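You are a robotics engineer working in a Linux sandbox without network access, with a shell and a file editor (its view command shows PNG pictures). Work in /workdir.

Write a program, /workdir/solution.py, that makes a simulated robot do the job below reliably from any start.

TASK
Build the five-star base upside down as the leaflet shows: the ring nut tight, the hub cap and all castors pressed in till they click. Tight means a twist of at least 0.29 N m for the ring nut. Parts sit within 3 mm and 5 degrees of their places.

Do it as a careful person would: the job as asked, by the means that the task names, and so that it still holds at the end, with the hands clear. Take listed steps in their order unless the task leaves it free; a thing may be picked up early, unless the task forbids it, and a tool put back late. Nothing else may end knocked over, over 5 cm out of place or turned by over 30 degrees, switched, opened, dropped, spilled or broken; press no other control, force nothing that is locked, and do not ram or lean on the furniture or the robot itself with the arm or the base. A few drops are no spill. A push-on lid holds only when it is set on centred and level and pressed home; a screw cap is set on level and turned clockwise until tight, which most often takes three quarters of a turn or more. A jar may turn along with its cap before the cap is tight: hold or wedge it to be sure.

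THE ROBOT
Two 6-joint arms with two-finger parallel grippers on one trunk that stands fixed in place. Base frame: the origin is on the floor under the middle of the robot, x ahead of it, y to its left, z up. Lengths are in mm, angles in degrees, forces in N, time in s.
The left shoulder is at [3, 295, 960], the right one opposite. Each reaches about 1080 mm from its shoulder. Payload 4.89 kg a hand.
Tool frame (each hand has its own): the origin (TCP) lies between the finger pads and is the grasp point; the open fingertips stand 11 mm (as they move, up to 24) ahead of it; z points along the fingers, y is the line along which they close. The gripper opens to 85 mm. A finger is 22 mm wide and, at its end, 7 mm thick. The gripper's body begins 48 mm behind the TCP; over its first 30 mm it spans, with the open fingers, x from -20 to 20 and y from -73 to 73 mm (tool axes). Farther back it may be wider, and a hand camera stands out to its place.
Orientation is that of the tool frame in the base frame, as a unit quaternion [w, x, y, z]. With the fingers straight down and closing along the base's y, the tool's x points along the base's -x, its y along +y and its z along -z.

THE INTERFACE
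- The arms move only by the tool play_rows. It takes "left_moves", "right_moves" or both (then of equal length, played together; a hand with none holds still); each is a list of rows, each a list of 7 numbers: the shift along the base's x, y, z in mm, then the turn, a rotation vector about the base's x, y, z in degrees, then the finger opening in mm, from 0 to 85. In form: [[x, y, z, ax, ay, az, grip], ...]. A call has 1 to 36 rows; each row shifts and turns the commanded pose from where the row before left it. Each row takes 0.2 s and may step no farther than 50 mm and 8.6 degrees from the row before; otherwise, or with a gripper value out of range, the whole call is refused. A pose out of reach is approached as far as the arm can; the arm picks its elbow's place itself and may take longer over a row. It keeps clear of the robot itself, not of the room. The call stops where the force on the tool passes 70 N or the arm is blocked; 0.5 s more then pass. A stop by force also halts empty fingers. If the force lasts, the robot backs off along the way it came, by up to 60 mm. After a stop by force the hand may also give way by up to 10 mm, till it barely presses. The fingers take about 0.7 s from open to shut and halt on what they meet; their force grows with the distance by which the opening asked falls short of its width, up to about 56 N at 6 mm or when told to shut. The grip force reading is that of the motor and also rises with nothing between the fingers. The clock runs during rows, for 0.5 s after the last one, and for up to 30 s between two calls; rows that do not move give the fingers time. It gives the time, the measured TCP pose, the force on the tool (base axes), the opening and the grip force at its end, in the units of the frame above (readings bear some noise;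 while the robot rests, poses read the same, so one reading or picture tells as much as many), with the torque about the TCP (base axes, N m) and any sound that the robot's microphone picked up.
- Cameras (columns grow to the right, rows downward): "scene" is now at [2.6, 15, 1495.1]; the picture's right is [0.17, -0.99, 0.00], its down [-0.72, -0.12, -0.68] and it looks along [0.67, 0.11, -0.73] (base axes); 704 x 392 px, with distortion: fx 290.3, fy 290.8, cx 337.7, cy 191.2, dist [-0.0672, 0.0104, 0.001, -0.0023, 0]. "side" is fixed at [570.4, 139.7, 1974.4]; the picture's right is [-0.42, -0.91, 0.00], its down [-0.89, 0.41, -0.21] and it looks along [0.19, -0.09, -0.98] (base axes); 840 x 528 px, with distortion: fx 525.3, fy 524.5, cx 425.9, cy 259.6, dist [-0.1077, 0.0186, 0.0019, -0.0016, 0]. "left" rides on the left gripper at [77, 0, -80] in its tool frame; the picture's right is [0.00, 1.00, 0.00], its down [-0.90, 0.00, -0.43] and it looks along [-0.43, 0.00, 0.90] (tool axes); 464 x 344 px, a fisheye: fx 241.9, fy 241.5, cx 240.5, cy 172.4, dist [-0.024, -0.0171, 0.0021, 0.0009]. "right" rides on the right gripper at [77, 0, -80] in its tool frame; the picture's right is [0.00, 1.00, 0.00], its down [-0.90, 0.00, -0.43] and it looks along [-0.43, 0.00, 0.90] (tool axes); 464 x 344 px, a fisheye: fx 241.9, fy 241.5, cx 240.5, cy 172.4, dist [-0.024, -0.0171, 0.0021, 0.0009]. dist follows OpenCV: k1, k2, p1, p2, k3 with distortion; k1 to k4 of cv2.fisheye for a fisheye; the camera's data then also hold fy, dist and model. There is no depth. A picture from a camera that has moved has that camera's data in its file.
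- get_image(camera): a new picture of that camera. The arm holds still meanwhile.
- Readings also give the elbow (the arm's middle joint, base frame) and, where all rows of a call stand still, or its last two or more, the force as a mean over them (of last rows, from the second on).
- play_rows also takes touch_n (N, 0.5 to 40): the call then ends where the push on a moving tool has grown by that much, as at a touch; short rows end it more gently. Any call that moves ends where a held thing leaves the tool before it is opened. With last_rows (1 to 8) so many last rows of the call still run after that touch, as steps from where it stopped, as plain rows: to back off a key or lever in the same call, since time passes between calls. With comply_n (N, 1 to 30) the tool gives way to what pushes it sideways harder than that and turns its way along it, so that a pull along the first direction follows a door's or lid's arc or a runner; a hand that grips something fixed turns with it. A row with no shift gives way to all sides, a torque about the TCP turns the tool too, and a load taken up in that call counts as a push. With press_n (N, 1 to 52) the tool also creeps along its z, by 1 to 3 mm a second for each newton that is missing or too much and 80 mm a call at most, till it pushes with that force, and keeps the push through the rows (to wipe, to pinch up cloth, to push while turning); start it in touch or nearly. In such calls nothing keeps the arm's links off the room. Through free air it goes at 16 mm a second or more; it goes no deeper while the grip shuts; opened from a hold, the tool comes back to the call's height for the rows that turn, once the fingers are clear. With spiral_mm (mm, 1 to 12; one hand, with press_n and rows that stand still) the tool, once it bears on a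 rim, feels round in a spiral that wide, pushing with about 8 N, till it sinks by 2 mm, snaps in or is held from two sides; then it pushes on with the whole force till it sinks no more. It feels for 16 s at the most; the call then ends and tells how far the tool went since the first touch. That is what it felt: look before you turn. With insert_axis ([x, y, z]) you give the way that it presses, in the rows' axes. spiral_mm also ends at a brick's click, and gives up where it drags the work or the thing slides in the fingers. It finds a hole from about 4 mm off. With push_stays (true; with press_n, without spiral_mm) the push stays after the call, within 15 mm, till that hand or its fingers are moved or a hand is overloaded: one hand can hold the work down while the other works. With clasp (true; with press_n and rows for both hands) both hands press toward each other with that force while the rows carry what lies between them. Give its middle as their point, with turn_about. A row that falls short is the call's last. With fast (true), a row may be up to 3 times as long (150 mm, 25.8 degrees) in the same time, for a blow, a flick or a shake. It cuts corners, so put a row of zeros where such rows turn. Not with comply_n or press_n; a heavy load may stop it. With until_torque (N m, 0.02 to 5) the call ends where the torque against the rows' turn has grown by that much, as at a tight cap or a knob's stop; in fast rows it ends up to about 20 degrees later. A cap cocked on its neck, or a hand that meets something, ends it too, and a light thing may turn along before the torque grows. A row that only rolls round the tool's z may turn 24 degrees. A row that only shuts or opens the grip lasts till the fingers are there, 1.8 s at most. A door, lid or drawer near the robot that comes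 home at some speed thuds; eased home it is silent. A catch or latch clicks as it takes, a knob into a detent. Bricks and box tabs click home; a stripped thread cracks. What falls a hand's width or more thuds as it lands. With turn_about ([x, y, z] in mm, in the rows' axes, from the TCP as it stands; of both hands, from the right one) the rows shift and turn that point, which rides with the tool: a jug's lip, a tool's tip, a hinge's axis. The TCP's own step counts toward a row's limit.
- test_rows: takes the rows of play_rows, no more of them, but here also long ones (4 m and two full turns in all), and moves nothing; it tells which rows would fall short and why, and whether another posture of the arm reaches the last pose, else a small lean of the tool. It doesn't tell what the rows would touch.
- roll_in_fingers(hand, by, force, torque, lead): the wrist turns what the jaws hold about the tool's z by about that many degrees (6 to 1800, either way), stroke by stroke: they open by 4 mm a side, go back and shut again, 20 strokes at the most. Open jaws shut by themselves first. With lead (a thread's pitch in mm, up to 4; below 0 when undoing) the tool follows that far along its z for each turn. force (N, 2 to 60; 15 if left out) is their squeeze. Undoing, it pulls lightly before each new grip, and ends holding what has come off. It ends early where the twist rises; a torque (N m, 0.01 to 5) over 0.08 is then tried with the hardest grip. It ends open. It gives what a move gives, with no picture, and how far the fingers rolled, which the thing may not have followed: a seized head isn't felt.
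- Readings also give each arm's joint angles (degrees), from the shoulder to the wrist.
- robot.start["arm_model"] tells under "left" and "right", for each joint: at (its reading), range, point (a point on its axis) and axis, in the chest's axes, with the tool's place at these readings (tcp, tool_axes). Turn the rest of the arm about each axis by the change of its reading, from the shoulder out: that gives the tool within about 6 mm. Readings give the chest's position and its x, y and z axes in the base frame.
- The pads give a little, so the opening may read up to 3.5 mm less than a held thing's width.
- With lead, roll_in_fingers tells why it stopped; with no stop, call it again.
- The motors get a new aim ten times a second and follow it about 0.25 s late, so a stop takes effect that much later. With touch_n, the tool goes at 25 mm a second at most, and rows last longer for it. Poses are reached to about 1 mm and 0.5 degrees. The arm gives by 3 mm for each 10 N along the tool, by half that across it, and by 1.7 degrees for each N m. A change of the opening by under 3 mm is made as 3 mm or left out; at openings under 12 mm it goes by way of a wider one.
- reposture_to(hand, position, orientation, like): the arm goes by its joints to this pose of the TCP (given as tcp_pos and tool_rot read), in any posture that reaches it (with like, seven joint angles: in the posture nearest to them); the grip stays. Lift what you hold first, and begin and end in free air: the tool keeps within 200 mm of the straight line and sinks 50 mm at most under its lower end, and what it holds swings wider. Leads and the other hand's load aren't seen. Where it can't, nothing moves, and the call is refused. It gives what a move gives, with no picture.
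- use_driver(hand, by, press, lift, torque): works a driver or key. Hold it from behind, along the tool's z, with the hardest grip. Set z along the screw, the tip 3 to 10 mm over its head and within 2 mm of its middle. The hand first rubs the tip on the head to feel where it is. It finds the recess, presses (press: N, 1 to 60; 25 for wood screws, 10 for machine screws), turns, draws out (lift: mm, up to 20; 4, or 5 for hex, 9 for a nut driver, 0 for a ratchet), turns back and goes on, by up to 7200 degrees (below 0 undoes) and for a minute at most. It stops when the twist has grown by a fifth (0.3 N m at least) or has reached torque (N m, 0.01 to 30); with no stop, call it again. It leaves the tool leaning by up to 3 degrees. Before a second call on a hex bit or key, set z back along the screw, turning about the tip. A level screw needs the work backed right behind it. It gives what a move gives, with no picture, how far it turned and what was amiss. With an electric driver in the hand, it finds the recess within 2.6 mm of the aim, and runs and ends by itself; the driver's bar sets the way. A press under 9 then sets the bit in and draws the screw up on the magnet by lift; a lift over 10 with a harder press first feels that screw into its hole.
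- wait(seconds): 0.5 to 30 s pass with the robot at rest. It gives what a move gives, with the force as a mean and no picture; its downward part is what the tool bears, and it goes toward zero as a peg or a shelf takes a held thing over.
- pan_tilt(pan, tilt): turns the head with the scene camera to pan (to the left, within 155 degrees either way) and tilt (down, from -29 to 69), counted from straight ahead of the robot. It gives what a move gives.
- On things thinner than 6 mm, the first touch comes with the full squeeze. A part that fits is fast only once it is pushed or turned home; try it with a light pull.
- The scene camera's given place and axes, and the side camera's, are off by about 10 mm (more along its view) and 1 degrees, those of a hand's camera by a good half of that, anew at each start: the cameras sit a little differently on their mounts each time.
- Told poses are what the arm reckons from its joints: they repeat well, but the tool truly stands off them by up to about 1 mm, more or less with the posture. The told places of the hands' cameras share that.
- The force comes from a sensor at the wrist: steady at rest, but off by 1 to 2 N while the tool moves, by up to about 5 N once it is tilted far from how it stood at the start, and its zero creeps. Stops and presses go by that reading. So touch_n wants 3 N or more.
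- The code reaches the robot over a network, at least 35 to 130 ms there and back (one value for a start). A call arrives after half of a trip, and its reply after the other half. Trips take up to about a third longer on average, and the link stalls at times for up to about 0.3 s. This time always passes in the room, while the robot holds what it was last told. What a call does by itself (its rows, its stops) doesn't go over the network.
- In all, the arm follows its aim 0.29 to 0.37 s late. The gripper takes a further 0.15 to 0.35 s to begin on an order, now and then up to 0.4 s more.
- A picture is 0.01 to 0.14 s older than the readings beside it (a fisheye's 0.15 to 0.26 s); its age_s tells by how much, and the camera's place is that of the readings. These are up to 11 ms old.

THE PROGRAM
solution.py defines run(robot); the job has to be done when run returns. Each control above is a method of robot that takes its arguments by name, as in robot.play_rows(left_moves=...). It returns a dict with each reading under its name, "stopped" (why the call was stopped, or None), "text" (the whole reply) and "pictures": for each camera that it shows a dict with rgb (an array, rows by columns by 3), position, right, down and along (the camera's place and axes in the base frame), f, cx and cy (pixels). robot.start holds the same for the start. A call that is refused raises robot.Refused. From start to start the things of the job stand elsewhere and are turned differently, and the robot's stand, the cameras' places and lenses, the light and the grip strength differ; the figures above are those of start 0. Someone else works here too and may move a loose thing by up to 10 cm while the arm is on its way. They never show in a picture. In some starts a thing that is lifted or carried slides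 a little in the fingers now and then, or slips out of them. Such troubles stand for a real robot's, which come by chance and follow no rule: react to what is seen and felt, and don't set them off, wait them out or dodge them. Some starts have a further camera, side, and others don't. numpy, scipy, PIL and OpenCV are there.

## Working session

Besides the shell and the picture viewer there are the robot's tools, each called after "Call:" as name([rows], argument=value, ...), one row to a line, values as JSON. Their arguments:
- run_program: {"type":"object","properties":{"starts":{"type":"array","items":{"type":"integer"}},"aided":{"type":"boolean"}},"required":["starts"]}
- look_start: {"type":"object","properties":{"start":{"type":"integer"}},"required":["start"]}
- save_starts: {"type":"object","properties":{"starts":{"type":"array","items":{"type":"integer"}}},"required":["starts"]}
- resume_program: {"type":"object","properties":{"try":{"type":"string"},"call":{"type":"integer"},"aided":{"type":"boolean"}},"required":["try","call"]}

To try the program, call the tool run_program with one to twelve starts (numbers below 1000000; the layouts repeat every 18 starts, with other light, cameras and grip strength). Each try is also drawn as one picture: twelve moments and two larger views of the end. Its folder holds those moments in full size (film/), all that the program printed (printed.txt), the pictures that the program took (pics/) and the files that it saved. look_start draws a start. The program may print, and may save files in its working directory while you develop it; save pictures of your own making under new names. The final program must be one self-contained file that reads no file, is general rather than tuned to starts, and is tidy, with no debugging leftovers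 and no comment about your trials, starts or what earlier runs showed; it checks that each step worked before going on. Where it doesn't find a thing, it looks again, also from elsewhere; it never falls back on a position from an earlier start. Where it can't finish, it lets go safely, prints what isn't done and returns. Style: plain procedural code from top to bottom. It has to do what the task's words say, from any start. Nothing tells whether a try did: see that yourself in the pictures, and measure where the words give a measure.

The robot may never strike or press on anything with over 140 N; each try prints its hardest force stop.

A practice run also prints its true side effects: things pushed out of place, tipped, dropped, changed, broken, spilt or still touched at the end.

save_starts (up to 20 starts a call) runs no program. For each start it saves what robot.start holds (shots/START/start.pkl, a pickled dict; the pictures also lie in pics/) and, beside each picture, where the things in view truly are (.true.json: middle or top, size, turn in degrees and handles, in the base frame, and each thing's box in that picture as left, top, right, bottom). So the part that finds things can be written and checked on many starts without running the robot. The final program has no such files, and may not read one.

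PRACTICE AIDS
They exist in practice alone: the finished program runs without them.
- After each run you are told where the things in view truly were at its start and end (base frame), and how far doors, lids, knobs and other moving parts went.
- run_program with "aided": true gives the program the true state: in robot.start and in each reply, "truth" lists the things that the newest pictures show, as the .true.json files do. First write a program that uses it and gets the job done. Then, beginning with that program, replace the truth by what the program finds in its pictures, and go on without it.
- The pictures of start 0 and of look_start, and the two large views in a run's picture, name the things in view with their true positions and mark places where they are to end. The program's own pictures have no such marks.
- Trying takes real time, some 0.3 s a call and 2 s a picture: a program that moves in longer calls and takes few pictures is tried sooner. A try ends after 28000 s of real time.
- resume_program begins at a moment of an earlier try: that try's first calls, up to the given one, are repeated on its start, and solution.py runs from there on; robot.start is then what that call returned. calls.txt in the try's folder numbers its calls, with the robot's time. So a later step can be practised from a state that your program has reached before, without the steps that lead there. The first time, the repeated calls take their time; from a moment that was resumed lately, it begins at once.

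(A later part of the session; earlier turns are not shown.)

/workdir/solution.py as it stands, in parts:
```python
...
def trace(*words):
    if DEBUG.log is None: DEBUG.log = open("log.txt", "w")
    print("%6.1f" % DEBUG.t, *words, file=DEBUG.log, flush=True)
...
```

```bash
cd /workdir && cat src/f_keeping.py src/g_building.py
```

```text
# ---------------------------------------------------------------------- keeping track of things

LOOKOUTS = {"left": [(745, 330), (935, 330), (935, 650), (745, 650)],
            "right": [(745, -330), (935, -330), (925, -50), (745, -50)]}
TOURS = cycle([(0, 0, 0), (-40, -130, 30), (-100, 70, -40)])    # ahead, outwards and yaw


def survey():
    """Views of the whole table by both hands, from other places on each tour."""
    views, (ahead, outwards, yaw) = [], next(TOURS)
    for hand in HANDS:
        side = np.sign(SHOULDERS[hand][1])
        spots = [np.array([x + ahead, y + side * outwards, TOP]) for x, y in LOOKOUTS[hand]]
        for spot in [middle(hub) for hub in parts("hub", True)] + spots:
            views += look_at(hand, spot, turn(Z, side * yaw) @ DOWN, 330)
    return views


def calibrate(hand, hub, far_views):
    """Looks at the hub from four sides, to learn where it is and how the camera sits."""
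    spot, views = middle(hub), []
    outward = turn(Z, heading(spot - SHOULDERS[hand]))
    for yaw, lean, aside in ((0, 30, 50), (-75, 20, 0), (0, 10, -50), (75, 20, 0)):
        views += look_at(hand, spot + aside * outward @ Y,
                         outward @ turn(Z, yaw) @ turn(Y, -lean) @ DOWN, 210)
    slack = (10, 10, 0.1, 0.2, 0.2, 5)
    fit([hub], views, [], slack, reaches=(26, 22, 18, 14, 10, 6, 4), calibrate=hand)
    rivals = [resting("hub", turn(Z, yaw), middle(hub)) for yaw in range(0, 72, 6)]
    hub.pose = max(rivals, key=lambda rival: fit([rival], views, [], FLAT, reaches=(4, 2))).pose
    more = [view for view in far_views if view.hand == hand and clarity(view, hub) > 0.25]
    score = fit([hub], views + more, [], slack, reaches=(5, 4, 3, 2, 2), calibrate=hand)
    trace("calibrated", hand, len(views), round(score, 2), say(hub), MOUNT[hand][:3, 3], turn_vector(MOUNT[hand][:3, :3]))  #DBG
    if len(views) < 3 or score < 0.55:
        MOUNT[hand] = np.eye(4)
        raise RuntimeError("the hub isn't seen clearly")


def get_bearings():
    """Learns the table, the boards, the cameras and where the parts lie."""
    views = survey()
    learn_wood(views)
    find_furniture(views)
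    spots = [guess.spot for guess in guesses("hub", views, [], SCENE.area)]
    if not spots:
        raise RuntimeError("the hub isn't in sight")
    SCENE.parts = [resting("hub", np.eye(3), min(spots, key=ground))]
    for hand in HANDS[::-1]:
        calibrate(hand, SCENE.parts[0], views)
    find_furniture(views)
    search_missing(views)
    SCENE.surveyed = True


def on_table(*without):
    without += tuple(arm.load for arm in ARMS.values())
    return [p for p in SCENE.parts if not any(p is item for item in without)]


def base():
    """The hub, then all that is fitted to it."""
    return parts("hub", True) + [p for p in SCENE.parts if p.fitted and p.kind != "hub"]


def move_base(moves, views, enough):
    """Moves the base by the move that the views bear out best; tells whether they bear out any."""
    fitted, loose = base(), [p for p in SCENE.parts if not p.fitted]
    best = (0, fitted)
    for move in moves:
        rival, yaw = [thing(p.kind, move @ p.pose) for p in fitted], abs(heading(move[:3, 0]))
        score = fit(rival, views, loose + rival, FLAT, reaches=(8, 4, 2))
        if score > 0.45:                        # the smaller turn is the likelier one
            best = max(best, (score - min(yaw / 100, 0.08) - yaw / 1000, rival), key=first)
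        if best[0] > enough:
            break
    trace("base", round(best[0], 2), len(moves), change(fitted[0].pose, best[1][0].pose))  #DBG
    for item, rival in zip(fitted, best[1]):
        item.pose = rival.pose
    return best[1] is not fitted


def follow_base(views):
    """Follows small shifts and turns of the base; tells whether it is seen about where it was."""
    return move_base([turned(np.eye(4), turn(Z, yaw), middle(base()[0]))
                      for yaw in (0, 1.5, -1.5, 3, -3, 5, -5, 7, -7, 10, -10)], views, 0.65)


def find_base(views):
    """Finds the base where it was or, if it was moved, by its legs or its bare hub."""
    centre, marks = middle(base()[0]), parts("leg", True) or base()
    views = best_views(views, base()[0], 4)
    if not follow_base(views):
        found = search(marks[0].kind, views, [p for p in SCENE.parts if not p.fitted], len(marks),
                       area_round(centre, 280))
        moves = [level_move(known.pose, seen.pose) for seen, known in product(found, marks)
                 if seen.pose[2, 2] > 0.99]
        move_base([move for move in moves if length(apply(move, centre) - centre) < 160], views, 1)


def sits_right(item, goal):
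    """Whether a part lies well within the tolerance of a goal pose."""
    point, axis = STEM * (item.kind == "castor"), 0 if item.kind == "leg" else 2
    return (length(apply(item.pose, point) - apply(goal, point)) < 2.5
            and angle_between(item.pose[:3, axis], goal[:3, axis]) < 5)


def search_missing(views):
    """Looks on the table for the parts that aren't known."""
    for kind, count in COUNTS.items():
        if len(parts(kind)) < count:
            SCENE.parts += search(kind, views, on_table(), count - len(parts(kind)), SCENE.area)
    trace("stock", {name: len(parts(name)) for name in COUNTS})  #DBG


def search_aloft(kind, views):
    """Looks for a part that lies unnoticed in one of its places or on top of other things."""
    for poses in vacancies(kind) if kind not in ("hub", "cap") else []:
        rivals = [thing(kind, pose) for pose in (poses if kind == "castor" else poses[:1])]
        merit, item = recognise(rivals, views, on_table(), 6)
        trace("   seat", round(merit, 2), say(item))  #DBG
        if merit > 0.5 and length((middle(item) - middle(rivals[0]))[:2]) < 45:
            return [item]
    return search(kind, views, on_table(), 1, SCENE.area, 33)


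def take_stock(kind):
    """Checks the parts that can have moved and looks for the missing, most for those of a kind."""
    views = survey()
    if base():
        find_base(views)
    for item in on_table():
        movable = not item.fitted or item.kind == "leg" and not parts("plate", True)
        if movable and max(clarity(view, item) for view in views) > 0.45:
            merit, seen = recognise([item], views, on_table(item), 10)
            trace("   check", round(merit, 2), say(seen))  #DBG
            if merit < 0.4 or item.fitted and length(middle(seen) - middle(item)) > 8:
                forget(item)
            item.pose = level_move(item.pose, seen.pose) @ item.pose if item.fitted else seen.pose
    search_missing(views)
    if len(parts(kind)) < COUNTS[kind]:
        views += survey()
        search_missing(views)
    if len(parts(kind)) < COUNTS[kind]:
        SCENE.parts += search_aloft(kind, views)


def inspect(hand, item, like, doubt):
    """Looks closely at a loose part from two sides, and round about if its merit there leaves
    doubt; tells whether it has been seen closely."""
    spot, others = middle(item), on_table(item)
    aside = turn(Z, -50 * np.sign(roll_of(hand, frame(spot, like)) + 0.1)) @ like
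    views = look_at(hand, spot, aside, 175) + look_at(hand, spot, like, 165)
    merit, seen = recognise([item], views, others, 16) if views else (0, item)
    trace("inspect", round(merit, 2), say(seen), change(item.pose, seen.pose))  #DBG
    found = []
    if merit < doubt:
        views = look_at(hand, spot, aside, 300) + look_at(hand, spot, like, 300)
        found = search(item.kind, views, others, 1, area_round(spot, 130)) if views else []
    if merit < 0.33 and not found:
        forget(item)
        raise RuntimeError(f"the {item.kind} isn't where it was")
    item.pose = (found + [seen])[0].pose
    return not found
# ---------------------------------------------------------------------------------- building

ORDER = ("hub", "leg", "plate", "nut", "cap", "bush", "castor")
CLICKING = ("cap", "castor")
# How deep each part goes into its place, how far short of that it may stop by a light push, and
# how far the hand stands back to see the place.
FITS = {"leg": (14.6, 3, 0), "plate": (43.5, 3, 75), "nut": (19.3, 3, 45), "cap": (10.5, 6, 35),
        "bush": (20, 8, 10), "castor": (22.1, 7, 25)}
TIGHT = 0.29                                    # N m


def lay_down(hand, target, doubt=10):
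    """Sets the hand's load down on the table, which it may meet sooner or later by the doubt."""
    item, tool = ARMS[hand].load, target @ inverse(ARMS[hand].hold)
    travel(hand, shifted(tool, (10 + doubt) * Z))
    early = feel_down(hand, tool, doubt, 4) > 4
    release(hand)
    rest = at_rest(item).pose
    if early or angle_between(item.pose[2, :3], rest[2, :3]) > 15:  # it may fall the wrong way
        MISSES.append(tool)
    item.pose = rest


def lay_aside(hand):
    """Sets the hand's load down as low as it can lie, where it is out of the way of the legs."""
    arm, others = ARMS[hand], surroundings(ARMS[hand].load)
    heights = height_maps(others)
    planned = height_maps(others + [thing("leg", poses[0]) for poses in vacancies("leg")])
    leans = [turn(axis, lean) for axis in (X, Y) for lean in range(-45, 46, 15)]
    ways = [resting(arm.load.kind, turn(Z, yaw) @ lean @ DOWN @ arm.hold[:3, :3], spot)
            for spot, yaw, lean in product(free_spots(planned), range(0, 360, 30), leans)]
    ways += arm.origins
    costs = hand_costs(hand, np.array([way.pose for way in ways]) @ inverse(arm.hold),
                       hand_points(arm.wide, round(arm.width)) - 2 * Z, heights)
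    costs += [(middle(way)[2] - TOP) / 2 + length(corners(at_rest(way)) - corners(way)).max() / 4
              + 100 * (not has_room(way, heights)) + 20 * (not has_room(way, planned))
              for way in ways]
    if not np.isfinite(costs.min()):
        raise RuntimeError(f"there is no room to lay the {arm.load.kind} down")
    lay_down(hand, ways[np.argmin(costs)].pose, 15)


def pinch_away(item):
    """Takes a part wherever the fingers can and lays it aside; tells whether they can."""
    cost, hand, grip = cheapest_grip(pinches(item), height_maps(surroundings()))
    trace("pinch", round(cost, 1), hand, grip and grip.width, say(item))  #DBG
    if np.isfinite(cost):
        grasp(hand, grip.pose, grip, 9)
        arm = ARMS[hand]
        arm.load, arm.hold, arm.origins = item, inverse(arm.pose) @ item.pose, []
        lay_aside(hand)
    return np.isfinite(cost)


def drag_away(item):
    """Draws a part into the open with the fingertips on its top; tells whether they get there."""
    heights, points = height_maps(surroundings(item)), apply(item.pose, item.shape.samples[:, 0])
    tops = points[points[:, 2] > points[:, 2].max() - 1.5]
    grips = [grip for top in tops[::len(tops) // 20 + 1] for grip in grips_round(
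        top, top[2], 4, (0, 20, -20), range(0, 360, 30), length(top - middle(item)) / 8, room=0)]
    cost, hand, grip = cheapest_grip(grips, heights)

    def crowding(shift):
        swept = np.concatenate([points + share * shift for share in (0.2, 0.6, 1)])[:, None]
        return (100 * (middle(item)[0] + shift[0] < SCENE.area[0, 0] + 40)
                + sum(price * np.mean(sunk(heights[margin], swept) > 3)
                      for margin, price in ((1, 9), (9, 1), (45, 1))))

    shift = min(SPINS[:, :3, 0] * 45, key=crowding)
    trace("drag", round(cost, 1), hand, shift, say(item))  #DBG
    if np.isfinite(cost):
        hover(hand, grip.pose, grip.opening)
        feel_down(hand, grip.pose, 5, 3)
        pose = ARMS[hand].pose
        pressed = shifted(pose, -1.5 * Z)
        play(hand, rows(hand, pose, pressed, 2) + rows(hand, pressed, shifted(pressed, shift), 5),
             touch_n=20)
        lift(hand, 30)
        item.pose = level_move(pose, ARMS[hand].pose) @ item.pose
    return np.isfinite(cost)


def make_room(item, goals):
    """Moves aside what blocks the places of a part, else the part itself or a neighbour of it."""
    blocked = not np.isfinite(plan(item, goals, 0).ahead.min())
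    points = carried(goals, skin(item)) if blocked else corners(item)
    gaps = [(length(points - middle(p)).min() * (p is not item), p) for p in SCENE.parts
            if not p.fitted and not (blocked and p is item)]
    near = [part for gap, part in sorted(gaps, key=first) if gap < 100]
    if not (any(map(pinch_away, near)) or any(map(drag_away, near))):
        raise RuntimeError(f"there is no way to take the {item.kind} to its place")


def check_hold(hand, view):
    """Sees how the load lies in the fingers; it may have slid down or turned in them."""
    arm, item = ARMS[hand], ARMS[hand].load
    axes, pads = arm.pose[:3, :3], apply(arm.pose, 6 * Z)
    slack, spins, rivals = (1.5, 0.8, 0.7, 0.7, 1.5, 0.7), [0], []
    if item.kind == "castor":           # it rolls easily about its axle
        slack, spins = (2, 2, 2, 3, 3, 3), (0, 10, -10, 20, -20, 32, -32)
    former = item.pose[:3, :3] @ arm.origins[0].pose[2, :3]     # what was up when it was lifted
    slides = [(0, Z), *product((3, 6, 10), [Z] if former[2] > 0.9 else [Z, former])]
    for spin, (drop, up), tip in product(spins, slides, (0, 7, -7)):
        if abs(spin) < 15 or not (drop or tip):
            pose = shifted(item.pose @ frame(rotation=turn(Y, spin)), -drop * up)
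            rival = thing(item.kind, turned(pose, turn(axes[:, 1], tip), pads))
            share = fit([rival], [view], on_table(), slack, axes)
            doubt = 0.08 * bool(drop or tip) + 0.005 * abs(spin)
            rivals.append((support(rival, [view], on_table(), share - doubt), share, rival.pose))
    _, share, pose = max(rivals, key=first)
    trace("hold", round(share, 2), change(arm.hold, inverse(arm.pose) @ pose))  #DBG
    if share < 0.4:
        raise RuntimeError(f"the {item.kind} has turned in the fingers")
    item.pose, arm.hold = pose, inverse(arm.pose) @ pose


def push_home(hand, kind, tool, spiral):
    """Lowers the load into its place and presses it if it has to click; tells if it is home."""
    def press(force, count, **options):
        play(hand, still(hand, count), press_n=force, insert_axis=[0, 0, -1], **options)
        return (ARMS[hand].pose - tool)[2, 3]

    (depth, short, _), clicks = FITS[kind], ROBOT.clicks
    left = feel_down(hand, tool, 6, 3)
    if left > max(depth - 5, short):
        left = press(10, 3, spiral_mm=spiral)
    if short < left < depth - 3:                # caught on the way in
        left = press(12, 3, spiral_mm=2)
    trace("left", round(left, 1), (ARMS[hand].pose - tool)[:2, 3])  #DBG
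    near = -4.5 < left < short
    for force in (25, 40, 52, 52):
        if kind in CLICKING and near and ROBOT.clicks == clicks:
            press(force, 5)
    return ROBOT.clicks > clicks if kind in CLICKING else near


def install(hand, target):
    """Puts the hand's load into its place on the base and lets go of it there."""
    arm, item = ARMS[hand], ARMS[hand].load
    depth, _, back = FITS[item.kind]
    carrier = nearest_seat(item.kind, target)[0]
    seat = inverse(carrier.pose) @ target
    for spiral in (4, 5, 6, 7):
        tool = carrier.pose @ seat @ inverse(arm.hold)
        travel(hand, shifted(tool, (depth + 22) * Z - back * unit(tool[:3, 0] * (1, 1, 0))))
        view = look(hand)
        check_hold(hand, view)
        if not follow_base([view]):
            raise RuntimeError("the base isn't where it was")
        before = carrier.pose  #DBG
        stack = [p for p in base() if length((p.pose - carrier.pose)[:2, 3]) < 5]
        score = (  #DBG
        fit(stack, [view], SCENE.parts, np.divide(FLAT, 3), reaches=(3, 2))
        ); trace("carrier", round(score, 2), change(before, carrier.pose))  #DBG
        tool = carrier.pose @ seat @ inverse(arm.hold)
        travel(hand, shifted(tool, (depth + 7) * Z))
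        if push_home(hand, item.kind, tool, spiral):
            item.fitted = item.kind in CLICKING
            release(hand)
            return confirm(hand, item, carrier, seat)
        lift(hand, depth + 25)
    raise RuntimeError(f"the {item.kind} didn't go into its place")


def confirm(hand, item, carrier, seat):
    """Looks whether a part that was let go sits in its place, and keeps where that is."""
    item.pose = carrier.pose @ seat
    views = look_at(hand, middle(item), ARMS[hand].pose[:3, :3], 165)
    if not follow_base(views):
        raise RuntimeError("the base isn't where it was")
    goal = item.pose = carrier.pose @ seat
    score = fit([item], views, on_table(), (2, 2, 1, 1, 1, 2))
    trace("confirm", round(score, 2), change(goal, item.pose))  #DBG
    if not (item.fitted or score > 0.4 and sits_right(item, goal)):
        raise RuntimeError(f"the {item.kind} doesn't sit right")
    item.pose, item.fitted = goal, True
    fit([item], views, on_table(), np.divide(FLAT, 3), reaches=(3, 2))


def slide_base(site):
    """Draws the hub, with the legs on its pins, over the table to another site."""
    hub = parts("hub")[0]
    choice = choose(hub, plan(hub, site[None], 0))
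    if not np.isfinite(choice.cost):
        raise RuntimeError("the hub is out of reach")
    hand, arm = choice.hand, ARMS[choice.hand]
    grasp(hand, hub.pose @ choice.grip.pose, choice.grip)
    start = arm.pose
    play(hand, rows(hand, start, site @ inverse(hub.pose) @ start, 5, 1.5), touch_n=15)
    for item in base():
        item.pose = level_move(start, arm.pose) @ item.pose
    release(hand)
    if not follow_base(look_at(hand, middle(hub), arm.pose[:3, :3], 260)):
        raise RuntimeError("the base didn't follow the hand")


def advance(kind):
    """Takes the handiest loose part of a kind to its place, or a step nearer to it."""
    if not parts(kind, False) or not parts("hub"):
        raise RuntimeError(f"no loose {kind} is in sight")
    hub = parts("hub")[0]
    site = building_site(hub) if kind in ("hub", "leg") else hub.pose
    if hub.fitted and not np.allclose(site, hub.pose):
        return slide_base(site)
    goals = (site @ [frame(rotation=spoke) for spoke in STAR] if kind == "hub"
             else np.concatenate(vacancies(kind)))
    choice = handiest(parts(kind, False), goals)
    item = choice.item
    for doubt in (0.45 if kind == "castor" else 0.6, 0.33, 0.33):
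        hand, like = choice.hand, (choice.pose @ choice.grip.pose)[:3, :3]
        if not np.isfinite(choice.cost):
            hand, like = nearest_hand(middle(item)), DOWN
        sure = inspect(hand, item, like, doubt)
        choice = handiest([item], goals)
        if sure:
            break
    if not np.isfinite(choice.cost) or ROBOT.misses % 3 == 2:
        return make_room(item, goals)
    hand, arm = choice.hand, ARMS[choice.hand]
    grasp(hand, choice.pose @ choice.grip.pose, choice.grip)
    arm.load, arm.hold = item, inverse(arm.pose) @ choice.pose
    arm.origins = [thing(kind, choice.pose)]
    choice.grip.price += 2                      # it stays so if this grip fails the part
    (install if choice.direct and kind != "hub" else lay_down)(hand, choice.target)
    choice.grip.price -= 2
    if choice.direct and kind == "hub":
        sure = inspect(hand, item, arm.pose[:3, :3], 0.6)
        item.fitted = sure and length((item.pose - choice.target)[:3, 3]) < 12


def align_legs():
    """Pinches each leg that has swung on its pins back into line."""
    hub = parts("hub")[0]
    hand = nearest_hand(middle(hub))
    views = [view for yaw in (-35, 35) for view in
             look_at(hand, middle(hub), turn(Z, yaw) @ DOWN, 300)]
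    if not follow_base(views):
        raise RuntimeError("the base isn't where it was")
    for leg in parts("leg"):
        goal = hub.pose @ nearest_seat("leg", leg.pose)[1]
        score = fit([leg], views, on_table(), FLAT, reaches=(8, 4, 2))
        trace("leg", round(score, 2), change(goal, leg.pose))  #DBG
        if score > 0.45 and angle_between(leg.pose[:3, 0], goal[:3, 0]) > 1.1:
            grips = grips_round((150, 0, 22), 9, 26, LEANS[:5], (0, 180), pose=goal, room=24)
            cost, hand, grip = cheapest_grip(grips, height_maps(surroundings(leg)))
            if np.isfinite(cost):
                grasp(hand, grip.pose, grip)
                release(hand)
                leg.pose = goal


def roll_nut(hand, step, count, **options):
    """Rolls the hand clockwise by so many steps; gives why it was stopped, if it was."""
    return play(hand, [[0, 0, 0, *map(float, step * ARMS[hand].pose[:3, 2]), 0]] * count, **options)


def twist_nut(hand):
    """Winds up the twist on the snug nut by degrees, pressing so that the base stays; gives the
    most that the nut has borne at rest."""
    arm, twist = ARMS[hand], 0
    for force in (20, 20, 20, 25, 30, 35, 40):
        roll_nut(hand, 0.75, 2, press_n=force)
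        play(hand, still(hand, 3), press_n=force)
        twist = max(twist, arm.twist - arm.idle_twist)
        if twist > 1.8 * TIGHT:
            break
    return twist


def tighten():
    """Screws the ring nut down stroke by stroke, till it bears more twist than is asked."""
    align_legs()
    hub, nut = parts("hub")[0], parts("nut")[0]
    place = hub.pose[:3, 3] + (50.5 + fingertip(55)) * Z
    hand = nearest_hand(place)
    for _ in range(6):
        grasp(hand, tool_at(hand, place, -Z, 156), Record(width=55, opening=70))
        snug = roll_nut(hand, 8.5, 36, press_n=8, until_torque=0.18)
        twist = twist_nut(hand) if snug else 0
        release(hand)
        trace("stroke", snug, round(twist, 2))  #DBG
        SCENE.tight = twist > 1.2 * TIGHT
        if SCENE.tight:
            nut.pose = hub.pose @ frame(47.6 * Z)
        if snug and not follow_base(look_at(hand, middle(hub), DOWN, 300)):
            raise RuntimeError("the base isn't where it was")
        if SCENE.tight:
            return
    raise RuntimeError("the ring nut doesn't get tight")


def recover(kind):
    """Frees the hands after a mishap and looks the table over."""
    for hand, arm in ARMS.items():
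        if arm.opening == 0 and not arm.load:
            release(hand)
        if arm.pose[2, 3] < TOP + 130:
            lift(hand, 70)
        if arm.load and base():
            find_base([look(hand)])
        if arm.load:
            lay_aside(hand)
    if SCENE.surveyed:
        take_stock(kind)


def next_step():
    """The first step of the leaflet that isn't done, if there is one."""
    if not SCENE.surveyed:
        return Record(name="finding the parts", kind="hub", do=get_bearings)
    for kind in ORDER:
        missing = COUNTS[kind] - len(parts(kind, True))
        if missing:
            return Record(name=f"fitting {missing} {kind}(s)", kind=kind, do=partial(advance, kind))
        if kind == "nut" and not SCENE.tight:
            return Record(name="tightening the ring nut", kind=kind, do=tighten)
    return None


def build():
    """Does step after step, recovering from mishaps, till all are done or one keeps failing."""
    tries, troubled = Counter(), False
    while (step := next_step()) and tries[step.name] < 18:
        tries[step.name] += 1
        try:
            if troubled:
                recover(step.kind)
            else:
                step.do()
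            troubled = False
        except (RuntimeError, ROBOT.link.Refused) as mishap:
            print(f"Mishap: {mishap}.")
            trace_mishap(mishap, step)  #DBG
            troubled = True


def stand_clear(hand):
    """Lets go of what the hand holds and takes it away from the work."""
    arm = ARMS[hand]
    try:
        if arm.load:
            lay_aside(hand)
        elif arm.opening == 0:
            release(hand)
        travel(hand, PARKS[hand], 85)
    except (RuntimeError, ROBOT.link.Refused) as mishap:
        print(f"Mishap: {mishap}.")
        if arm.load:
            feel_down(hand, shifted(arm.pose, (TOP - arm.pose[2, 3]) * Z))
            release(hand)
        lift(hand, 80)


def run(robot):
    ROBOT.link = robot
    cv2.setNumThreads(1)
    note(robot.start)
    build()
    for hand in sorted(HANDS, key=lambda side: ARMS[side].pose[2, 3]):
        stand_clear(hand)
    undone = next_step()
    print(f"Not done: {undone.name} and the steps after it." if undone else "The base is built.")
```

```bash
cd /workdir && cat src/d_planning.py src/z_debug.py
```

```text
# ---------------------------------------------------------------------------------- planning

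DOWN = np.diag([-1.0, 1, -1])
SPINS = np.array([frame(rotation=turn(Z, yaw)) for yaw in range(0, 360, 15)])
CORNER = np.array([350, -850])                  # where the height maps begin
SHOULDERS = {"left": np.array([60, 420, 960]), "right": np.array([60, -420, 960])}
MISSES = []                                     # tool poses that aren't to be tried again
LENS, SIGHT = np.array([77, 0, -80]), np.array([-0.43, 0, 0.903])   # the camera on the tool


def wrist(hand, place, pointing):
    """The joints of the wrist, from the tool inwards, its middle link, the arm's stretch and
    the room that is left before the arm folds up or nears the other shoulder."""
    shoulder = SHOULDERS[hand]
    side = np.sign(shoulder[1])
    outer = place - 242 * pointing
    away = outer - shoulder
    azimuth = (np.arctan2(away[..., 1], away[..., 0])
               + side * np.arcsin(np.minimum(134 / length(away[..., :2]), 1)))
    across = np.stack([-np.sin(azimuth), np.cos(azimuth), 0 * azimuth], -1)
    link = unit(np.cross(pointing, across))
    inner = outer - 100 * link
    forearm = inner + 134 * side * across
    joints = [outer, inner, (inner + forearm) / 2, forearm, 0.85 * forearm + 0.15 * shoulder]
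    joints, stretch = np.stack(joints, -2), length(forearm - shoulder)
    room = np.minimum(stretch - 190, length(joints - shoulder * (1, -1, 1)).min(-1) - 320)
    return Record(joints=joints, link=link, stretch=stretch, room=room)


def roll_of(hand, tools):
    """The angle of the arm's last joint, anticlockwise as seen from behind the tool."""
    link = wrist(hand, tools[..., :3, 3], tools[..., :3, 2]).link
    return np.degrees(np.arctan2(-np.sum(link * tools[..., :3, 1], -1),
                                 -np.sum(link * tools[..., :3, 0], -1)))


def nearest_hand(point):
    return min(HANDS, key=lambda hand: wrist(hand, point, -Z).stretch)


def tool_at(hand, place, pointing, roll):
    x = turn(pointing, -roll) @ -wrist(hand, place, pointing).link
    return frame(place, np.array([x, np.cross(pointing, x), pointing]).T)


def in_reach(hand, tools, rise=0):
    arm = wrist(hand, tools[..., :3, 3] + rise * Z, tools[..., :3, 2])
    return ((arm.stretch < 808) & (arm.room > 0) & (abs(roll_of(hand, tools)) < 168)
            & (tools[..., 2, 2] < -0.48))


@lru_cache
def hand_points(opening, width):
    """Points on the fingers, open and on a thing of that width, on the gripper and the camera."""
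    points = [(x, y, -50) for x in (-20, 0, 20) for y in (-14, 0, 14)]
    points += [(x, y, z) for x in (62, 77, 92) for y in (-14, 14) for z in (-72, -108)]
    points += [(x, y, -72) for x, y in circle(38)[::3]]
    points += [(x, y, z) for x, y in circle(50)[::3] for z in (-100, -120, -145, -180)]
    for side, half in product((1, -1), (opening / 2, width / 2)):
        tip = fingertip(2 * half)
        points += [(x, side * (half + y), tip) for x in (-11, -4, 4, 11) for y in (0, 7.5)]
        points += [(x, side * (half + y), tip - z) for x in (-11, 11)
                   for y, z in ((0, 13), (10, 13), (0, 26), (13, 26))]
        points += [(x, side * (half + y), tip - z) for x in (-18, 0, 18)
                   for y, z in ((0, 42), (16, 42), (32, 46))]
        points += [(x, side * y, tip - z) for x in (-14, 0, 14)     # the knuckles stay wide
                   for y, z in ((half / 2 + 50, 70), (68, 94))]
    return np.array(points)


def height_maps(things, margins=(1, 2, 5, 9, 45)):
    """How high the things stand over each mm of the table, widened by each of the margins."""
    heights = {margin: np.full((1000, 1900), TOP, np.uint16) for margin in margins}
    for block in sorted(blocks(things), key=lambda points: points[:, 2].max()):
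        hull = cv2.convexHull(np.round(block[:, 1::-1] - CORNER[::-1]).astype(np.int32))
        for margin, image in heights.items():
            cv2.fillConvexPoly(image, hull, round(block[:, 2].max()))
            cv2.polylines(image, [hull], True, round(block[:, 2].max()), 2 * margin)
    return heights


def sunk(heights, points):
    """How far the lowest of each set of points lies under a height map; below 0 if clear."""
    cells = np.clip(points[..., :2] + 0.5 - CORNER, 0, np.array(heights.shape) - 1).astype(np.int32)
    return np.max(heights[cells[..., 0], cells[..., 1]] - points[..., 2], axis=-1)


def carried(poses, points):
    return points @ np.swapaxes(poses[..., :3, :3], -1, -2) + poses[..., None, :3, 3]


def surroundings(*without):
    return [item for item in SCENE.boards + SCENE.backdrop + SCENE.parts
            if not any(item is other for other in without)]


def hand_costs(hand, tools, points, heights, rise=70):
    """How awkward each tool pose is; endless where the arm can't take it or rise from it."""
    costs = np.full(tools.shape[:-2], np.inf)
    able = in_reach(hand, tools) & in_reach(hand, tools, rise)
    tools = tools[able]
    arm, points = wrist(hand, tools[:, :3, 3], tools[:, :3, 2]), carried(tools, points)
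    cost = (4 * (1 + tools[:, 2, 2]) + (roll_of(hand, tools) / 170) ** 2
            + ramp(arm.stretch, 770, 808) + 2 * ramp(-tools[:, 2, 0], 0.2, 0.8))
    for margin, price in ((1, np.inf), (2, 8), (5, 2), (9, 0.7)):
        cost[sunk(heights[margin], points) > -1] += price
    cost[sunk(heights[45], arm.joints - 60 * Z) > 0] = np.inf
    for miss in MISSES:
        seen = inverse(miss) @ tools
        cost += 10 * ((length(seen[:, :3, 3]) < 25) & (seen[:, 2, 2] > 0.85)
                      & (abs(seen[:, 1, 1]) > 0.95))
    costs[able] = cost
    return costs


def viewpoint(hand, point, like, distance):
    """A pose, turned much like the one given, from which the hand's camera looks at a point."""
    outward = turn(Z, heading(point - SHOULDERS[hand]))
    tools = []
    for lean, yaw in product(range(0, 61, 6), range(0, 360, 15)):
        rotation = outward @ turn(Y, -lean) @ outward.T @ turn(Z, yaw) @ DOWN
        tools.append(frame(point - rotation @ (LENS + distance * SIGHT), rotation))
    tools = np.array(tools)
    unlike = np.arccos(np.clip((np.sum(tools[:, :3, :3] * like, (1, 2)) - 1) / 2, -1, 1))
    slant = ramp(tools[:, 2, :3] @ SIGHT, -0.85, -0.4)
    heights, points = height_maps(surroundings()), hand_points(85, 85) + 10 * Z
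    for rise in (0, 30, 60, 100):
        costs = hand_costs(hand, frame(rise * Z) @ tools, points, heights, 0) + 3 * (unlike + slant)
        if np.isfinite(costs.min()):
            return shifted(tools[np.argmin(costs)], rise * Z)
    return None


def grips_round(point, floor, width, leans, yaws=(0,), price=0, pose=np.eye(4), room=11):
    """Grips on a point from above, leaning about the line of closing, the pads above the floor."""
    grips, height = [], point[2] - floor
    for yaw, lean in product(yaws, leans):
        rotation, slant = turn(Z, yaw) @ turn(Y, -lean) @ DOWN, np.radians(abs(lean))
        inset = min(height / (2 * np.sin(slant) + 1e-9), 11)
        depth = min((height - inset * np.sin(slant)) / np.cos(slant), 15.5)
        place = point - rotation @ (np.sign(lean) * (11 - inset), 0, fingertip(width) - depth)
        grips.append(Record(pose=pose @ frame(place, rotation), width=width, opening=width + room,
                            price=price))
    return grips


def leg_grips():
    """Across the beam from above, best near its middle, and from each other face."""
    grips = [grip for x, price in ((88, 0), (62, 1), (120, 3), (165, 6), (15, 6))
             for yaw, extra in ((0, 0), (180, 3))
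             for grip in grips_round((x, 0, 22), 9, round(2 * rail(x)) - 4 * (x < 30), LEANS,
                                     (yaw,), price + extra)]
    for roll, x in product((90, -90, 180), (100, 60, 140)):
        face = frame((0, 0, 14.9), turn(X, roll))
        grips += grips_round((x, 0, 9), 2.5, 29, (0, 25, -25), (0, 180), abs(x - 100) / 20, face)
    return grips


def castor_grips():
    """Across the wheels' faces or their treads, from the side of the treads or of a face."""
    grips = (grips_round((0, 0, 0), -20, 44, (0, 15, 30, 45), (180,))
             + grips_round((0, 0, 0), -20, 44, (-15, -30, -45), (180,), 2)   # the stem is hidden
             + grips_round((0, 0, 0), -20, 44, LEANS, (0,), 4))
    # Square to the stem, one pad bears on the stem's boss, which holds less surely than a tread.
    for spin, x, width, price in ((-23, 0, 50, 0), (0, 1.7, 54, 6)):
        across = partial(grips_round, width=width, yaws=(90, -90), room=65 - width)
        pose = frame(rotation=turn(Y, spin))
        for lean, extra in ((45, 0), (-45, 2)):
            grips += across((x, 0, 0), -17, leans=(lean,), price=price + extra, pose=pose)
        for face, (height, floor, extra) in product(FACES, ((4, -11, 0), (16, 4, 3))):
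            grips += across((x, 0, height), floor, leans=LEANS[:5], price=price + extra,
                            pose=pose @ face)
    for face in FACES:      # along the stem, with one pad on the flat rib beside the boss
        grips += grips_round((0, 0, 4), -11, 55, LEANS[:3], (90, -90), 0.5,
                             frame((-5, 0, -2.5), turn(Y, -90)) @ face, 12)
    for spin in range(60, 301, 15):
        grips += grips_round((0, 0, 0), -8, 44, (0,), (0, 180), 3, frame(rotation=turn(Y, spin)))
    for face in FACES:      # at other yaws the boss stands out, so these take the upper wheel
        grips += grips_round((0, 0, 18), 9, 52, (0,), range(0, 360, 30), 5, face)
        grips += grips_round((0, 0, 19), 10, 52, (20, -20, 35, -35), (0, 45, 135, 180, 225, 315),
                             7, face)
    return grips


LEANS = (0, 15, -15, 30, -30, 45, -45)
FACES = (AXLE, FLIP @ AXLE)                     # have z up where a castor lies on a wheel
LYING = frame(rotation=turn(Y, 78.6))           # has z up where a bush lies on its side
GRIPS = {
    "hub": grips_round((0, 0, 58), 42, 34, LEANS[:5], range(0, 360, 15)),
    "leg": leg_grips(),
    "plate": grips_round((0, 0, 15.5), 5.5, 50, LEANS),
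    "nut": grips_round((0, 0, 14.5), 3, 55, LEANS),
    "cap": (grips_round((0, 0, 19.5), 11.5, 37, LEANS)
            + grips_round((0, 0, -1.5), -9.5, 20, (45, -45, 58, -58), pose=FLIP)
            + grips_round((0, 0, -11.5), -19, 37, (45, -45, 58, -58), price=1, pose=FLIP)),
    "bush": (grips_round((0, 0, 24.5), 15, 24, (0, 15, 30, 45))
             + grips_round((0, 0, 24.5), 15, 24, (-15, -30, -45), price=2)  # the shank is hidden
             + grips_round((0, 0, -8), -18, 16, LEANS, pose=FLIP)
             + grips_round((-22, 0, 4.6), -5, 24, (0, 20, -20, 40, -40), (0, 180), 1, LYING)
             + grips_round((-2, 0, 0.6), -5, 16, (-50,), (0,), 1, LYING)
             + grips_round((-2, 0, 0.6), -5, 16, (50,), (180,), 1, LYING)
             + grips_round((-13.5, 0, 3), -4, 27, (0,), (90, -90), 3, frame(rotation=turn(Y, 90)))),
    "castor": castor_grips(),
}
# How far from lying flat a part may be let go; it then tips over the rest of the way.
TIPS = {"leg": 35, "bush": 35, "cap": 24}


def pinches(item):
    """Grips on a part however it lies, along level lines on which it is wider than round about."""
    grips, grid = [], lattice(0 * X, item.shape.radius, 4)[..., [0, 2, 1]]
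    for yaw in range(0, 180, 10):
        pose = frame(middle(item), turn(Z, yaw))
        points, sides = apply(pose, grid).reshape(-1, 3), []
        for eye in apply(pose, np.array([9000 * Y, -9000 * Y])):
            side = length(points - eye) - cast([item], eye, unit(points - eye))[0]
            sides.append(np.float32(side).reshape(grid.shape[:2]))
        widest = [side > cv2.dilate(side, np.ones((5, 5)), anchor=(1, 2)) - 1.5 for side in sides]
        usable = widest[0] & widest[1] & (sides[0] + sides[1] < 72)
        for point, near, far in zip(grid[usable], sides[0][usable], sides[1][usable]):
            grips += grips_round(point + (near - far) / 2 * Y, point[2] - 6, round(near + far),
                                 (0, 25, -25), (0, 180), length(point) / 6, pose)
    return grips


def cheapest_grip(grips, heights):
    """Of grips that are given in the base frame, the cheapest with its cost and its hand."""
    def cost(hand, grip):
        points = hand_points(grip.opening, grip.opening)
        return grip.price + hand_costs(hand, grip.pose[None], points, heights)[0]
    return min(((cost(hand, grip), hand, grip) for hand, grip in product(HANDS, grips)),
               key=first, default=(np.inf, None, None))


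def same_poses(kind, pose):
    """The poses in which a part looks as it does in this one."""
    if kind not in ROUND:
        return pose[None]
    y = unit(np.cross(Z + 0.01 * X, pose[:3, 2]))
    return frame(pose[:3, 3], np.array([np.cross(y, pose[:3, 2]), y, pose[:3, 2]]).T) @ SPINS


def grip_costs(kind, poses, heights):
    """The cost of each hand (first axis) on a part in each of the poses with each grip (last)."""
    def cost(hand, grip):
        points = hand_points(grip.opening, grip.width)
        return grip.price + hand_costs(hand, poses @ grip.pose, points, heights)
    return np.array([np.stack([cost(hand, grip) for grip in GRIPS[kind]], -1) for hand in HANDS])


def free_spots(heights):
    """The spots of the bare table between the boards that have most room round them."""
    free = np.uint8(heights[1] == TOP)
    free[:int(SCENE.area[0, 0] - CORNER[0])] = 0
    left, right = (int(board.pose[1, 3] - CORNER[1]) for board in SCENE.boards)
    free[:, left:] = free[:, :right] = 0
    room, spots = cv2.distanceTransform(free, cv2.DIST_L2, 5), []
    for _ in range(7):
        row, column = np.unravel_index(np.argmax(room), room.shape)
        spots.append(np.array([*(CORNER + (row, column)), TOP], float))
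        cv2.circle(room, (int(column), int(row)), 80, 0, -1)
    return spots


def has_room(item, heights):
    return sunk(heights[9], apply(item.pose, skin(item))) < 1


def stopovers(kind, heights):
    """Ways to lay a part down on free spots: for each, its poses at rest, then tipped both ways."""
    poses = []
    for spot, (lean, _) in product(free_spots(heights), RESTS[kind][:2 if kind in ROUND else 4]):
        tip = TIPS.get(kind, 0) * (kind == "leg" or lean.any())
        for yaw in range(0, 360, 30) if kind not in ROUND or lean.any() else [0]:
            flat, *tipped = (resting(kind, turn(Z, yaw) @ turn(lean + roll * X, 1), spot)
                             for roll in (0, tip, -tip))
            if has_room(flat, heights):
                ways = [flat.pose] + [shifted(t.pose, 4 * Z) for t in tipped if kind in TIPS]
                poses.append([same_poses(kind, pose) for pose in ways])
    return np.array(poses)


def plan(item, goals, stops):
    """For each hand and grip, the cost of getting a part into one of the goal poses, and where
    to take it first if it may be laid down and taken anew so many times on the way."""
    kind, heights = item.kind, height_maps(surroundings(item))
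    # A bush is let go above its seat, where the fingertips meet the leg, and slides home.
    costs = grip_costs(kind, frame(8 * Z * (kind == "bush")) @ goals, heights)
    costs[:, (goals[:, None] @ [grip.pose for grip in GRIPS[kind]])[..., 2, 2] > -0.63] = np.inf
    loose = height_maps([p for p in SCENE.parts if not p.fitted and p is not item], (2,))[2]
    costs[:, sunk(loose, carried(goals, skin(item))) > 2] = np.inf
    if kind == "castor":        # once fitted, it stands in the way of taking others close by
        for other in parts(kind, False):
            near = length((goals[:, :3, 3] - middle(other))[:, :2]) < 125
            costs[:, near] += 12 * (other is not item)
    ahead, targets, direct = costs.min(1), goals[costs.argmin(1)], np.ones(costs[:, 0].shape, bool)
    rests = stopovers(kind, heights) if stops else []
    if len(rests):
        costs = grip_costs(kind, rests, heights)        # by hand, rest, tip, spin and grip
        costs[:, :, 1:] += 3
        for _ in range(stops):
            onward = (costs[:, :, 0] + ahead[:, None, None]).min((0, 2, 3))
            through = (costs + onward[:, None, None, None] + 6).reshape(2, -1, costs.shape[-1])
            better = through.min(1) < ahead
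            targets[better] = rests.reshape(-1, 4, 4)[through.argmin(1)][better]
            ahead, direct = np.minimum(ahead, through.min(1)), direct & ~better
    return Record(ahead=ahead, targets=targets, direct=direct)


def choose(item, way):
    """The cheapest hand and grip to take a part with, given the way on from there."""
    poses = same_poses(item.kind, item.pose)
    costs = grip_costs(item.kind, poses, height_maps(surroundings(item))) + way.ahead[:, None]
    hand, pose, grip = np.unravel_index(np.argmin(costs), costs.shape)
    return Record(cost=costs.min(), item=item, hand=HANDS[hand], pose=poses[pose],
                  grip=GRIPS[item.kind][grip], target=way.targets[hand, grip],
                  direct=way.direct[hand, grip])


def handiest(items, goals):
    """The cheapest choice for any of the parts; stopovers count only where none is easy."""
    for stops in (0, 2):
        choice = min((choose(item, plan(item, goals, stops)) for item in items),
                     key=attrgetter("cost"))
        if choice.cost < 8:
            break
    trace("choice", choice.hand, round(choice.cost, 1), choice.direct, [g is choice.grip for g in GRIPS[choice.item.kind]].index(True), say(choice.item))  #DBG
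    return choice


def parts(kind, fitted=None):
    return [p for p in SCENE.parts if p.kind == kind and fitted in (None, p.fitted)]


def forget(item):
    SCENE.parts = [p for p in SCENE.parts if p is not item]


def seats(kind):
    """The places for a kind of part: what carries each, and where on that it lies."""
    if kind == "bush":
        return [(leg, frame((SOCKET, 0, 9.8))) for leg in parts("leg", True)]
    if kind == "castor":
        return [(bush, frame(4.9 * Z)) for bush in parts("bush", True)]
    if kind == "leg":
        return [(hub, frame(spoke @ X * PIN, spoke)) for hub in parts("hub") for spoke in STAR]
    return [(hub, frame({"plate": 29.8, "nut": 54, "cap": 62.8}[kind] * Z)) for hub in parts("hub")]


def nearest_seat(kind, pose):
    return min(seats(kind), key=lambda pair: length((pair[0].pose @ pair[1] - pose)[:3, 3]))


def vacancies(kind):
    """For each place that is still empty, all poses in which a part would fill it."""
    spins = np.eye(4)[None] if kind == "leg" else SPINS @ frame(-STEM * (kind == "castor"))
    return [carrier.pose @ seat @ spins for carrier, seat in seats(kind)
            if all(length(middle(thing(kind, carrier.pose @ seat)) - middle(p)) > 90
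                   for p in parts(kind, True))]


def building_site(hub):
    """The pose of the hub that leaves most room for the star and is within easiest reach; once
    it is set down, it stays unless it gains much by a move."""
    heights = height_maps(surroundings(hub, *parts("leg")), (3, 6, 14, 25, 40))
    front, between = SCENE.area[0, 0], np.mean([board.pose[1, 3] for board in SCENE.boards])
    sites = np.array([hub.pose] + [
        frame((front + x, between + y, TOP), turn(Z, heading(hub.pose[:3, 0]) + yaw))
        for x, y, yaw in product(range(130, 320, 10), range(-80, 90, 10), range(-36, 36, 4))])
    beam = np.array([(x, y, 0) for x in (60, 90, 120, 150, 180, 205, 229, 243) for y in (-14, 14)])
    star = carried(sites[:, None], np.array([beam @ spoke.T for spoke in STAR]))
    sockets = carried(sites, np.array([spoke @ X * (PIN + SOCKET) for spoke in STAR]))
    costs = sum(price * (sunk(heights[margin], star) > 5).sum(1)
                for margin, price in zip(heights, (30, 8, 3, 1.5, 0.5)))
    overhang = front - sockets[..., 0]
    costs += np.sum(ramp(overhang, -15, 15) + 10 * ramp(overhang, 15, 70), 1)
    costs += np.sum(ramp(length((sockets - SHOULDERS["right"])[..., :2]), 880, 1040), 1)
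    costs += 8 * ramp(length((sites[:, :3, 3] - SHOULDERS["left"])[:, :2]), 780, 900)
    taken = height_maps(surroundings(*base(), hub), (6,))[6]
    costs[1:] += 100 * (sunk(taken, carried(sites[1:], skin(hub))) > 5)
    if hub.fitted:
        costs[1:] += 20 + length(sockets[1:] - sockets[0]).max(1) / 15
    return sites[np.argmin(costs)]
import pickle, time, traceback
np.set_printoptions(suppress=True, precision=1, linewidth=200)
DEBUG = Record(log=None, views=[], t=0)
def trace(*words):
    if DEBUG.log is None: DEBUG.log = open("log.txt", "w")
    print("%6.1f" % DEBUG.t, *words, file=DEBUG.log, flush=True)
def say(it): return '%s %s z%s yaw %.1f' % (it.kind, middle(it).round(1), np.array2string(it.pose[:3, 2], precision=2), heading(it.pose[:3, 0]))
def change(a, b): return 'moved %s %s' % ((b - a)[:3, 3], turn_vector(b[:3, :3] @ a[:3, :3].T))
def trace_reply(hand, moves, options, reply):
    DEBUG.t = reply["t"]; arm = ARMS[hand]
    extra = [l for l in reply["text"].split("\n") if not l.startswith(("left_", "right_", "chest", "head", "t:", "stopped", "left joints", "right joints", "truth"))]
    trace("   .", hand[0], len(moves), *["%s=%s" % (k[:6], v) for k, v in options.items() if k not in ("insert_axis", "fast")], arm.pose[:3, 3], "lean %.0f roll %.0f" % (angle_between(arm.pose[:3, 2], -Z), roll_of(hand, arm.pose)),
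          "F", np.array(reply[hand + "_ft_force"]), "Mz", arm.twist, "w", arm.width, (reply["stopped"] or "").split("): ")[-1][:40], " | ".join(extra)[:150])
def trace_view(view):
    record = dict(vars(view), maps=None, rgb=cv2.imencode(".png", view.rgb)[1], gripper=(view.gripper.pose, ARMS[view.hand].width), mount=dict(MOUNT), wood=dict(WOOD),
                  parts=[(p.kind, p.pose, p.fitted, any(p is a.load for a in ARMS.values())) for p in SCENE.parts], boards=[(b.kind, b.pose) for b in SCENE.boards])
    with open("views.pkl", "ab") as f: pickle.dump(record, f)
    DEBUG.views.append(0); trace("   view", len(DEBUG.views) - 1, view.hand)
DEBUG.mishaps = Counter()
def trace_mishap(mishap, step):
    trace("MISHAP", mishap, "|", step.name); DEBUG.mishaps[step.name] += "injected" not in str(mishap)
    if DEBUG.mishaps[step.name] > 5:
        if not INJECT or step.kind not in ("bush", "castor", "cap"): raise KeyError("debug abort")
        print("GIVEN UP", step.name); trace("GIVEN UP", step.name); DEBUG.mishaps.clear()
        for kind in {step.kind, "castor"} if step.kind == "bush" else {step.kind}: COUNTS[kind] -= 1
    if DEBUG.t > 2600: raise KeyError("debug abort")
INJECT = 0
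if INJECT == 3:
    GRIPS["leg"] += grips_round((100, 0, 9), 2.5, 29, (0, 25, -25), (0, 180), 9, frame((0, 0, 14.9)))
    def roll_to(item, want):
        heights = height_maps(surroundings(item)); rests = stopovers(item.kind, heights)
        rests = rests[[want(r[0, 0]) for r in rests]]
        costs = grip_costs(item.kind, rests, heights) + grip_costs(item.kind, item.pose[None], heights)[:, None, None]
        h, r, t, s, g = np.unravel_index(np.argmin(costs), costs.shape); hand, grip = HANDS[h], GRIPS[item.kind][g]; arm = ARMS[hand]
        trace("roll", hand, costs.min(), g, say(item))
        if not np.isfinite(costs.min()): return
        grasp(hand, item.pose @ grip.pose, grip); arm.load, arm.hold = item, inverse(arm.pose) @ item.pose
        lay_down(hand, rests[r, t, s]); trace("expected", say(item))
        if not inspect(hand, item, DOWN, 0.6): inspect(hand, item, DOWN, 0.33)
    def build():
        global handiest
        try: get_bearings()
        except RuntimeError: get_bearings()
        def attempt(f):
            try: f()
            except RuntimeError as e: trace("MISHAP", e); recover("leg")
        for _ in range(3):
            if not parts("hub", True): attempt(lambda: advance("hub"))
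        leg = min(parts("leg"), key=lambda p: middle(p)[1])
        attempt(lambda: inspect("left", leg, DOWN, 0.6))
        attempt(lambda: roll_to(leg, lambda p: abs(p[2, 1]) > 0.9))
        attempt(lambda: roll_to(leg, lambda p: p[2, 2] < -0.9))
        plain = handiest
        handiest = lambda items, goals: plain([min(items, key=lambda p: middle(p)[1])], goals)
        for _ in range(5):
            if not parts("leg", True): attempt(lambda: advance("leg"))
if INJECT == 4:
    def build():
        try: get_bearings()
        except RuntimeError: get_bearings()
        for item in parts("castor") * 2:
            try:
                if not any(item is p for p in SCENE.parts): continue
                hand = nearest_hand(middle(item))
                for rnd in range(2):
                    heights = height_maps(surroundings(item)); rests = stopovers("castor", heights)
                    costs = grip_costs("castor", rests, heights) + grip_costs("castor", item.pose[None], heights)[:, None, None]
                    costs[..., :102] = np.inf; costs[..., 114:] = np.inf
                    h, r, t, s, g = np.unravel_index(np.argmin(costs), costs.shape); hand, grip = HANDS[h], GRIPS["castor"][g]; arm = ARMS[hand]
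                    trace("test", hand, costs.min(), g, say(item))
                    if not np.isfinite(costs.min()): break
                    if not rnd: inspect(hand, item, (item.pose @ grip.pose)[:3, :3], 0.45)
                if not np.isfinite(costs.min()): continue
                grasp(hand, item.pose @ grip.pose, grip); arm.load, arm.hold = item, inverse(arm.pose) @ item.pose; arm.origins = [thing("castor", item.pose)]
                trace("gripped", arm.width)
                lay_down(hand, rests[r, t, s]); trace("expected", say(item))
                inspect(hand, item, arm.pose[:3, :3], 0.45)
            except RuntimeError as e: trace("MISHAP", e); recover("castor")
if INJECT in (1, 2):
    plain_play, plain_grasp, plain_site = play, grasp, building_site
    DEBUG.fresh, DEBUG.drops, DEBUG.rng, DEBUG.moved = False, Counter(), np.random.default_rng(), False
    def grasp(hand, tool, grip):
        plain_grasp(hand, tool, grip); DEBUG.fresh = True
    def building_site(hub):
        site = plain_site(hub)
        if not DEBUG.moved and not hub.fitted and INJECT > 1: site = shifted(site, np.array([45, -65, 0]))
        return site
    def play(hand, moves, **options):
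        arm = ARMS[hand]
        if arm.load and DEBUG.fresh and options.get("fast"):
            DEBUG.fresh, kind = False, arm.load.kind; key = (kind, len(parts(kind, True)))
            if DEBUG.rng.random() < (0 if DEBUG.drops[key] else dict(hub=0.3, leg=0.45, plate=0.9, nut=0.9, cap=0.7, bush=0.45, castor=0.45)[kind]):
                DEBUG.drops[key] += 1; k = int(DEBUG.rng.integers(2, min(len(moves) - 2, 11) + 1)); wide = min(arm.wide + 10, 85)
                lost, arm.load, arm.opening = arm.load, None, wide; forget(lost); trace("DROP", kind, k, len(moves))
                plain_play(hand, [m if i < k else m[:6] + [float(wide)] for i, m in enumerate(moves)][:min(k + 4, len(moves) - 3)] + still(hand, 2), **options)
                raise RuntimeError(f"injected drop of the {kind}")
        return plain_play(hand, moves, **options)
    def tighten():
        align_legs(); SCENE.tight = True
plain_run = run
def run(robot):
    try: plain_run(robot)
    except Exception:
        trace(traceback.format_exc()); print(traceback.format_exc()[-600:])
    for p in SCENE.parts: trace("end", p.fitted, say(p))
    print("t", DEBUG.t)
```

```bash
cd /workdir && tail -n 4 tmp/m8.txt; grep -c HIT tmp/m8.txt tmp/m10.txt; grep HIT tmp/m8.txt tmp/m10.txt | head -20; grep -i "mishap" tmp/m8.txt tmp/m10.txt | head
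```

```text
634 released left castor gap 0.0 err 0.16 tilt 0.1
654 released left castor gap 0.0 err None tilt 90.0
680 released left castor gap 0.0 err 0.16 tilt 0.2
701 released left castor gap 0.0 err None tilt 90.0
tmp/m8.txt:12
tmp/m10.txt:11
tmp/m8.txt:HIT 364.2 left leg -2.1
tmp/m8.txt:HIT 364.4 left leg -3.4
tmp/m8.txt:HIT 389.0 right leg -1.9
tmp/m8.txt:HIT 389.2 right leg -3.4
tmp/m8.txt:HIT 389.4 right leg -3.4
tmp/m8.txt:HIT 418.8 left leg -2.0
tmp/m8.txt:HIT 419.0 left leg -5.0
tmp/m8.txt:HIT 419.2 left leg -5.0
tmp/m8.txt:HIT 442.8 right leg -2.8
tmp/m8.txt:HIT 443.0 right leg -5.1
tmp/m8.txt:HIT 516.2 left leg -2.7
tmp/m8.txt:HIT 516.4 left leg -5.0
tmp/m10.txt:HIT 369.2 right leg -2.1
tmp/m10.txt:HIT 369.4 right leg -3.6
tmp/m10.txt:HIT 398.4 left leg -3.1
tmp/m10.txt:HIT 398.6 left leg -3.6
tmp/m10.txt:HIT 420.6 left leg -1.7
tmp/m10.txt:HIT 420.8 left leg -4.7
tmp/m10.txt:HIT 421.0 left leg -5.0
tmp/m10.txt:HIT 445.4 right leg -2.7
```

```bash
cd /workdir; tail -n 4 tmp/m8.txt; pgrep -af mock.py; grep -c "#DBG\|trace(" solution.py; grep -n "^INJECT" solution.py; grep -n "room = np.minimum" solution.py
```

```text
727 released left castor gap 0.0 err 0.21 tilt 0.1
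The base is built.
t 735.2000000000265
real 182.33942461013794
37
1824:INJECT = 0
740:    room = np.minimum(stretch - 190, length(joints - shoulder * (1, -1, 1)).min(-1) - 320)
```

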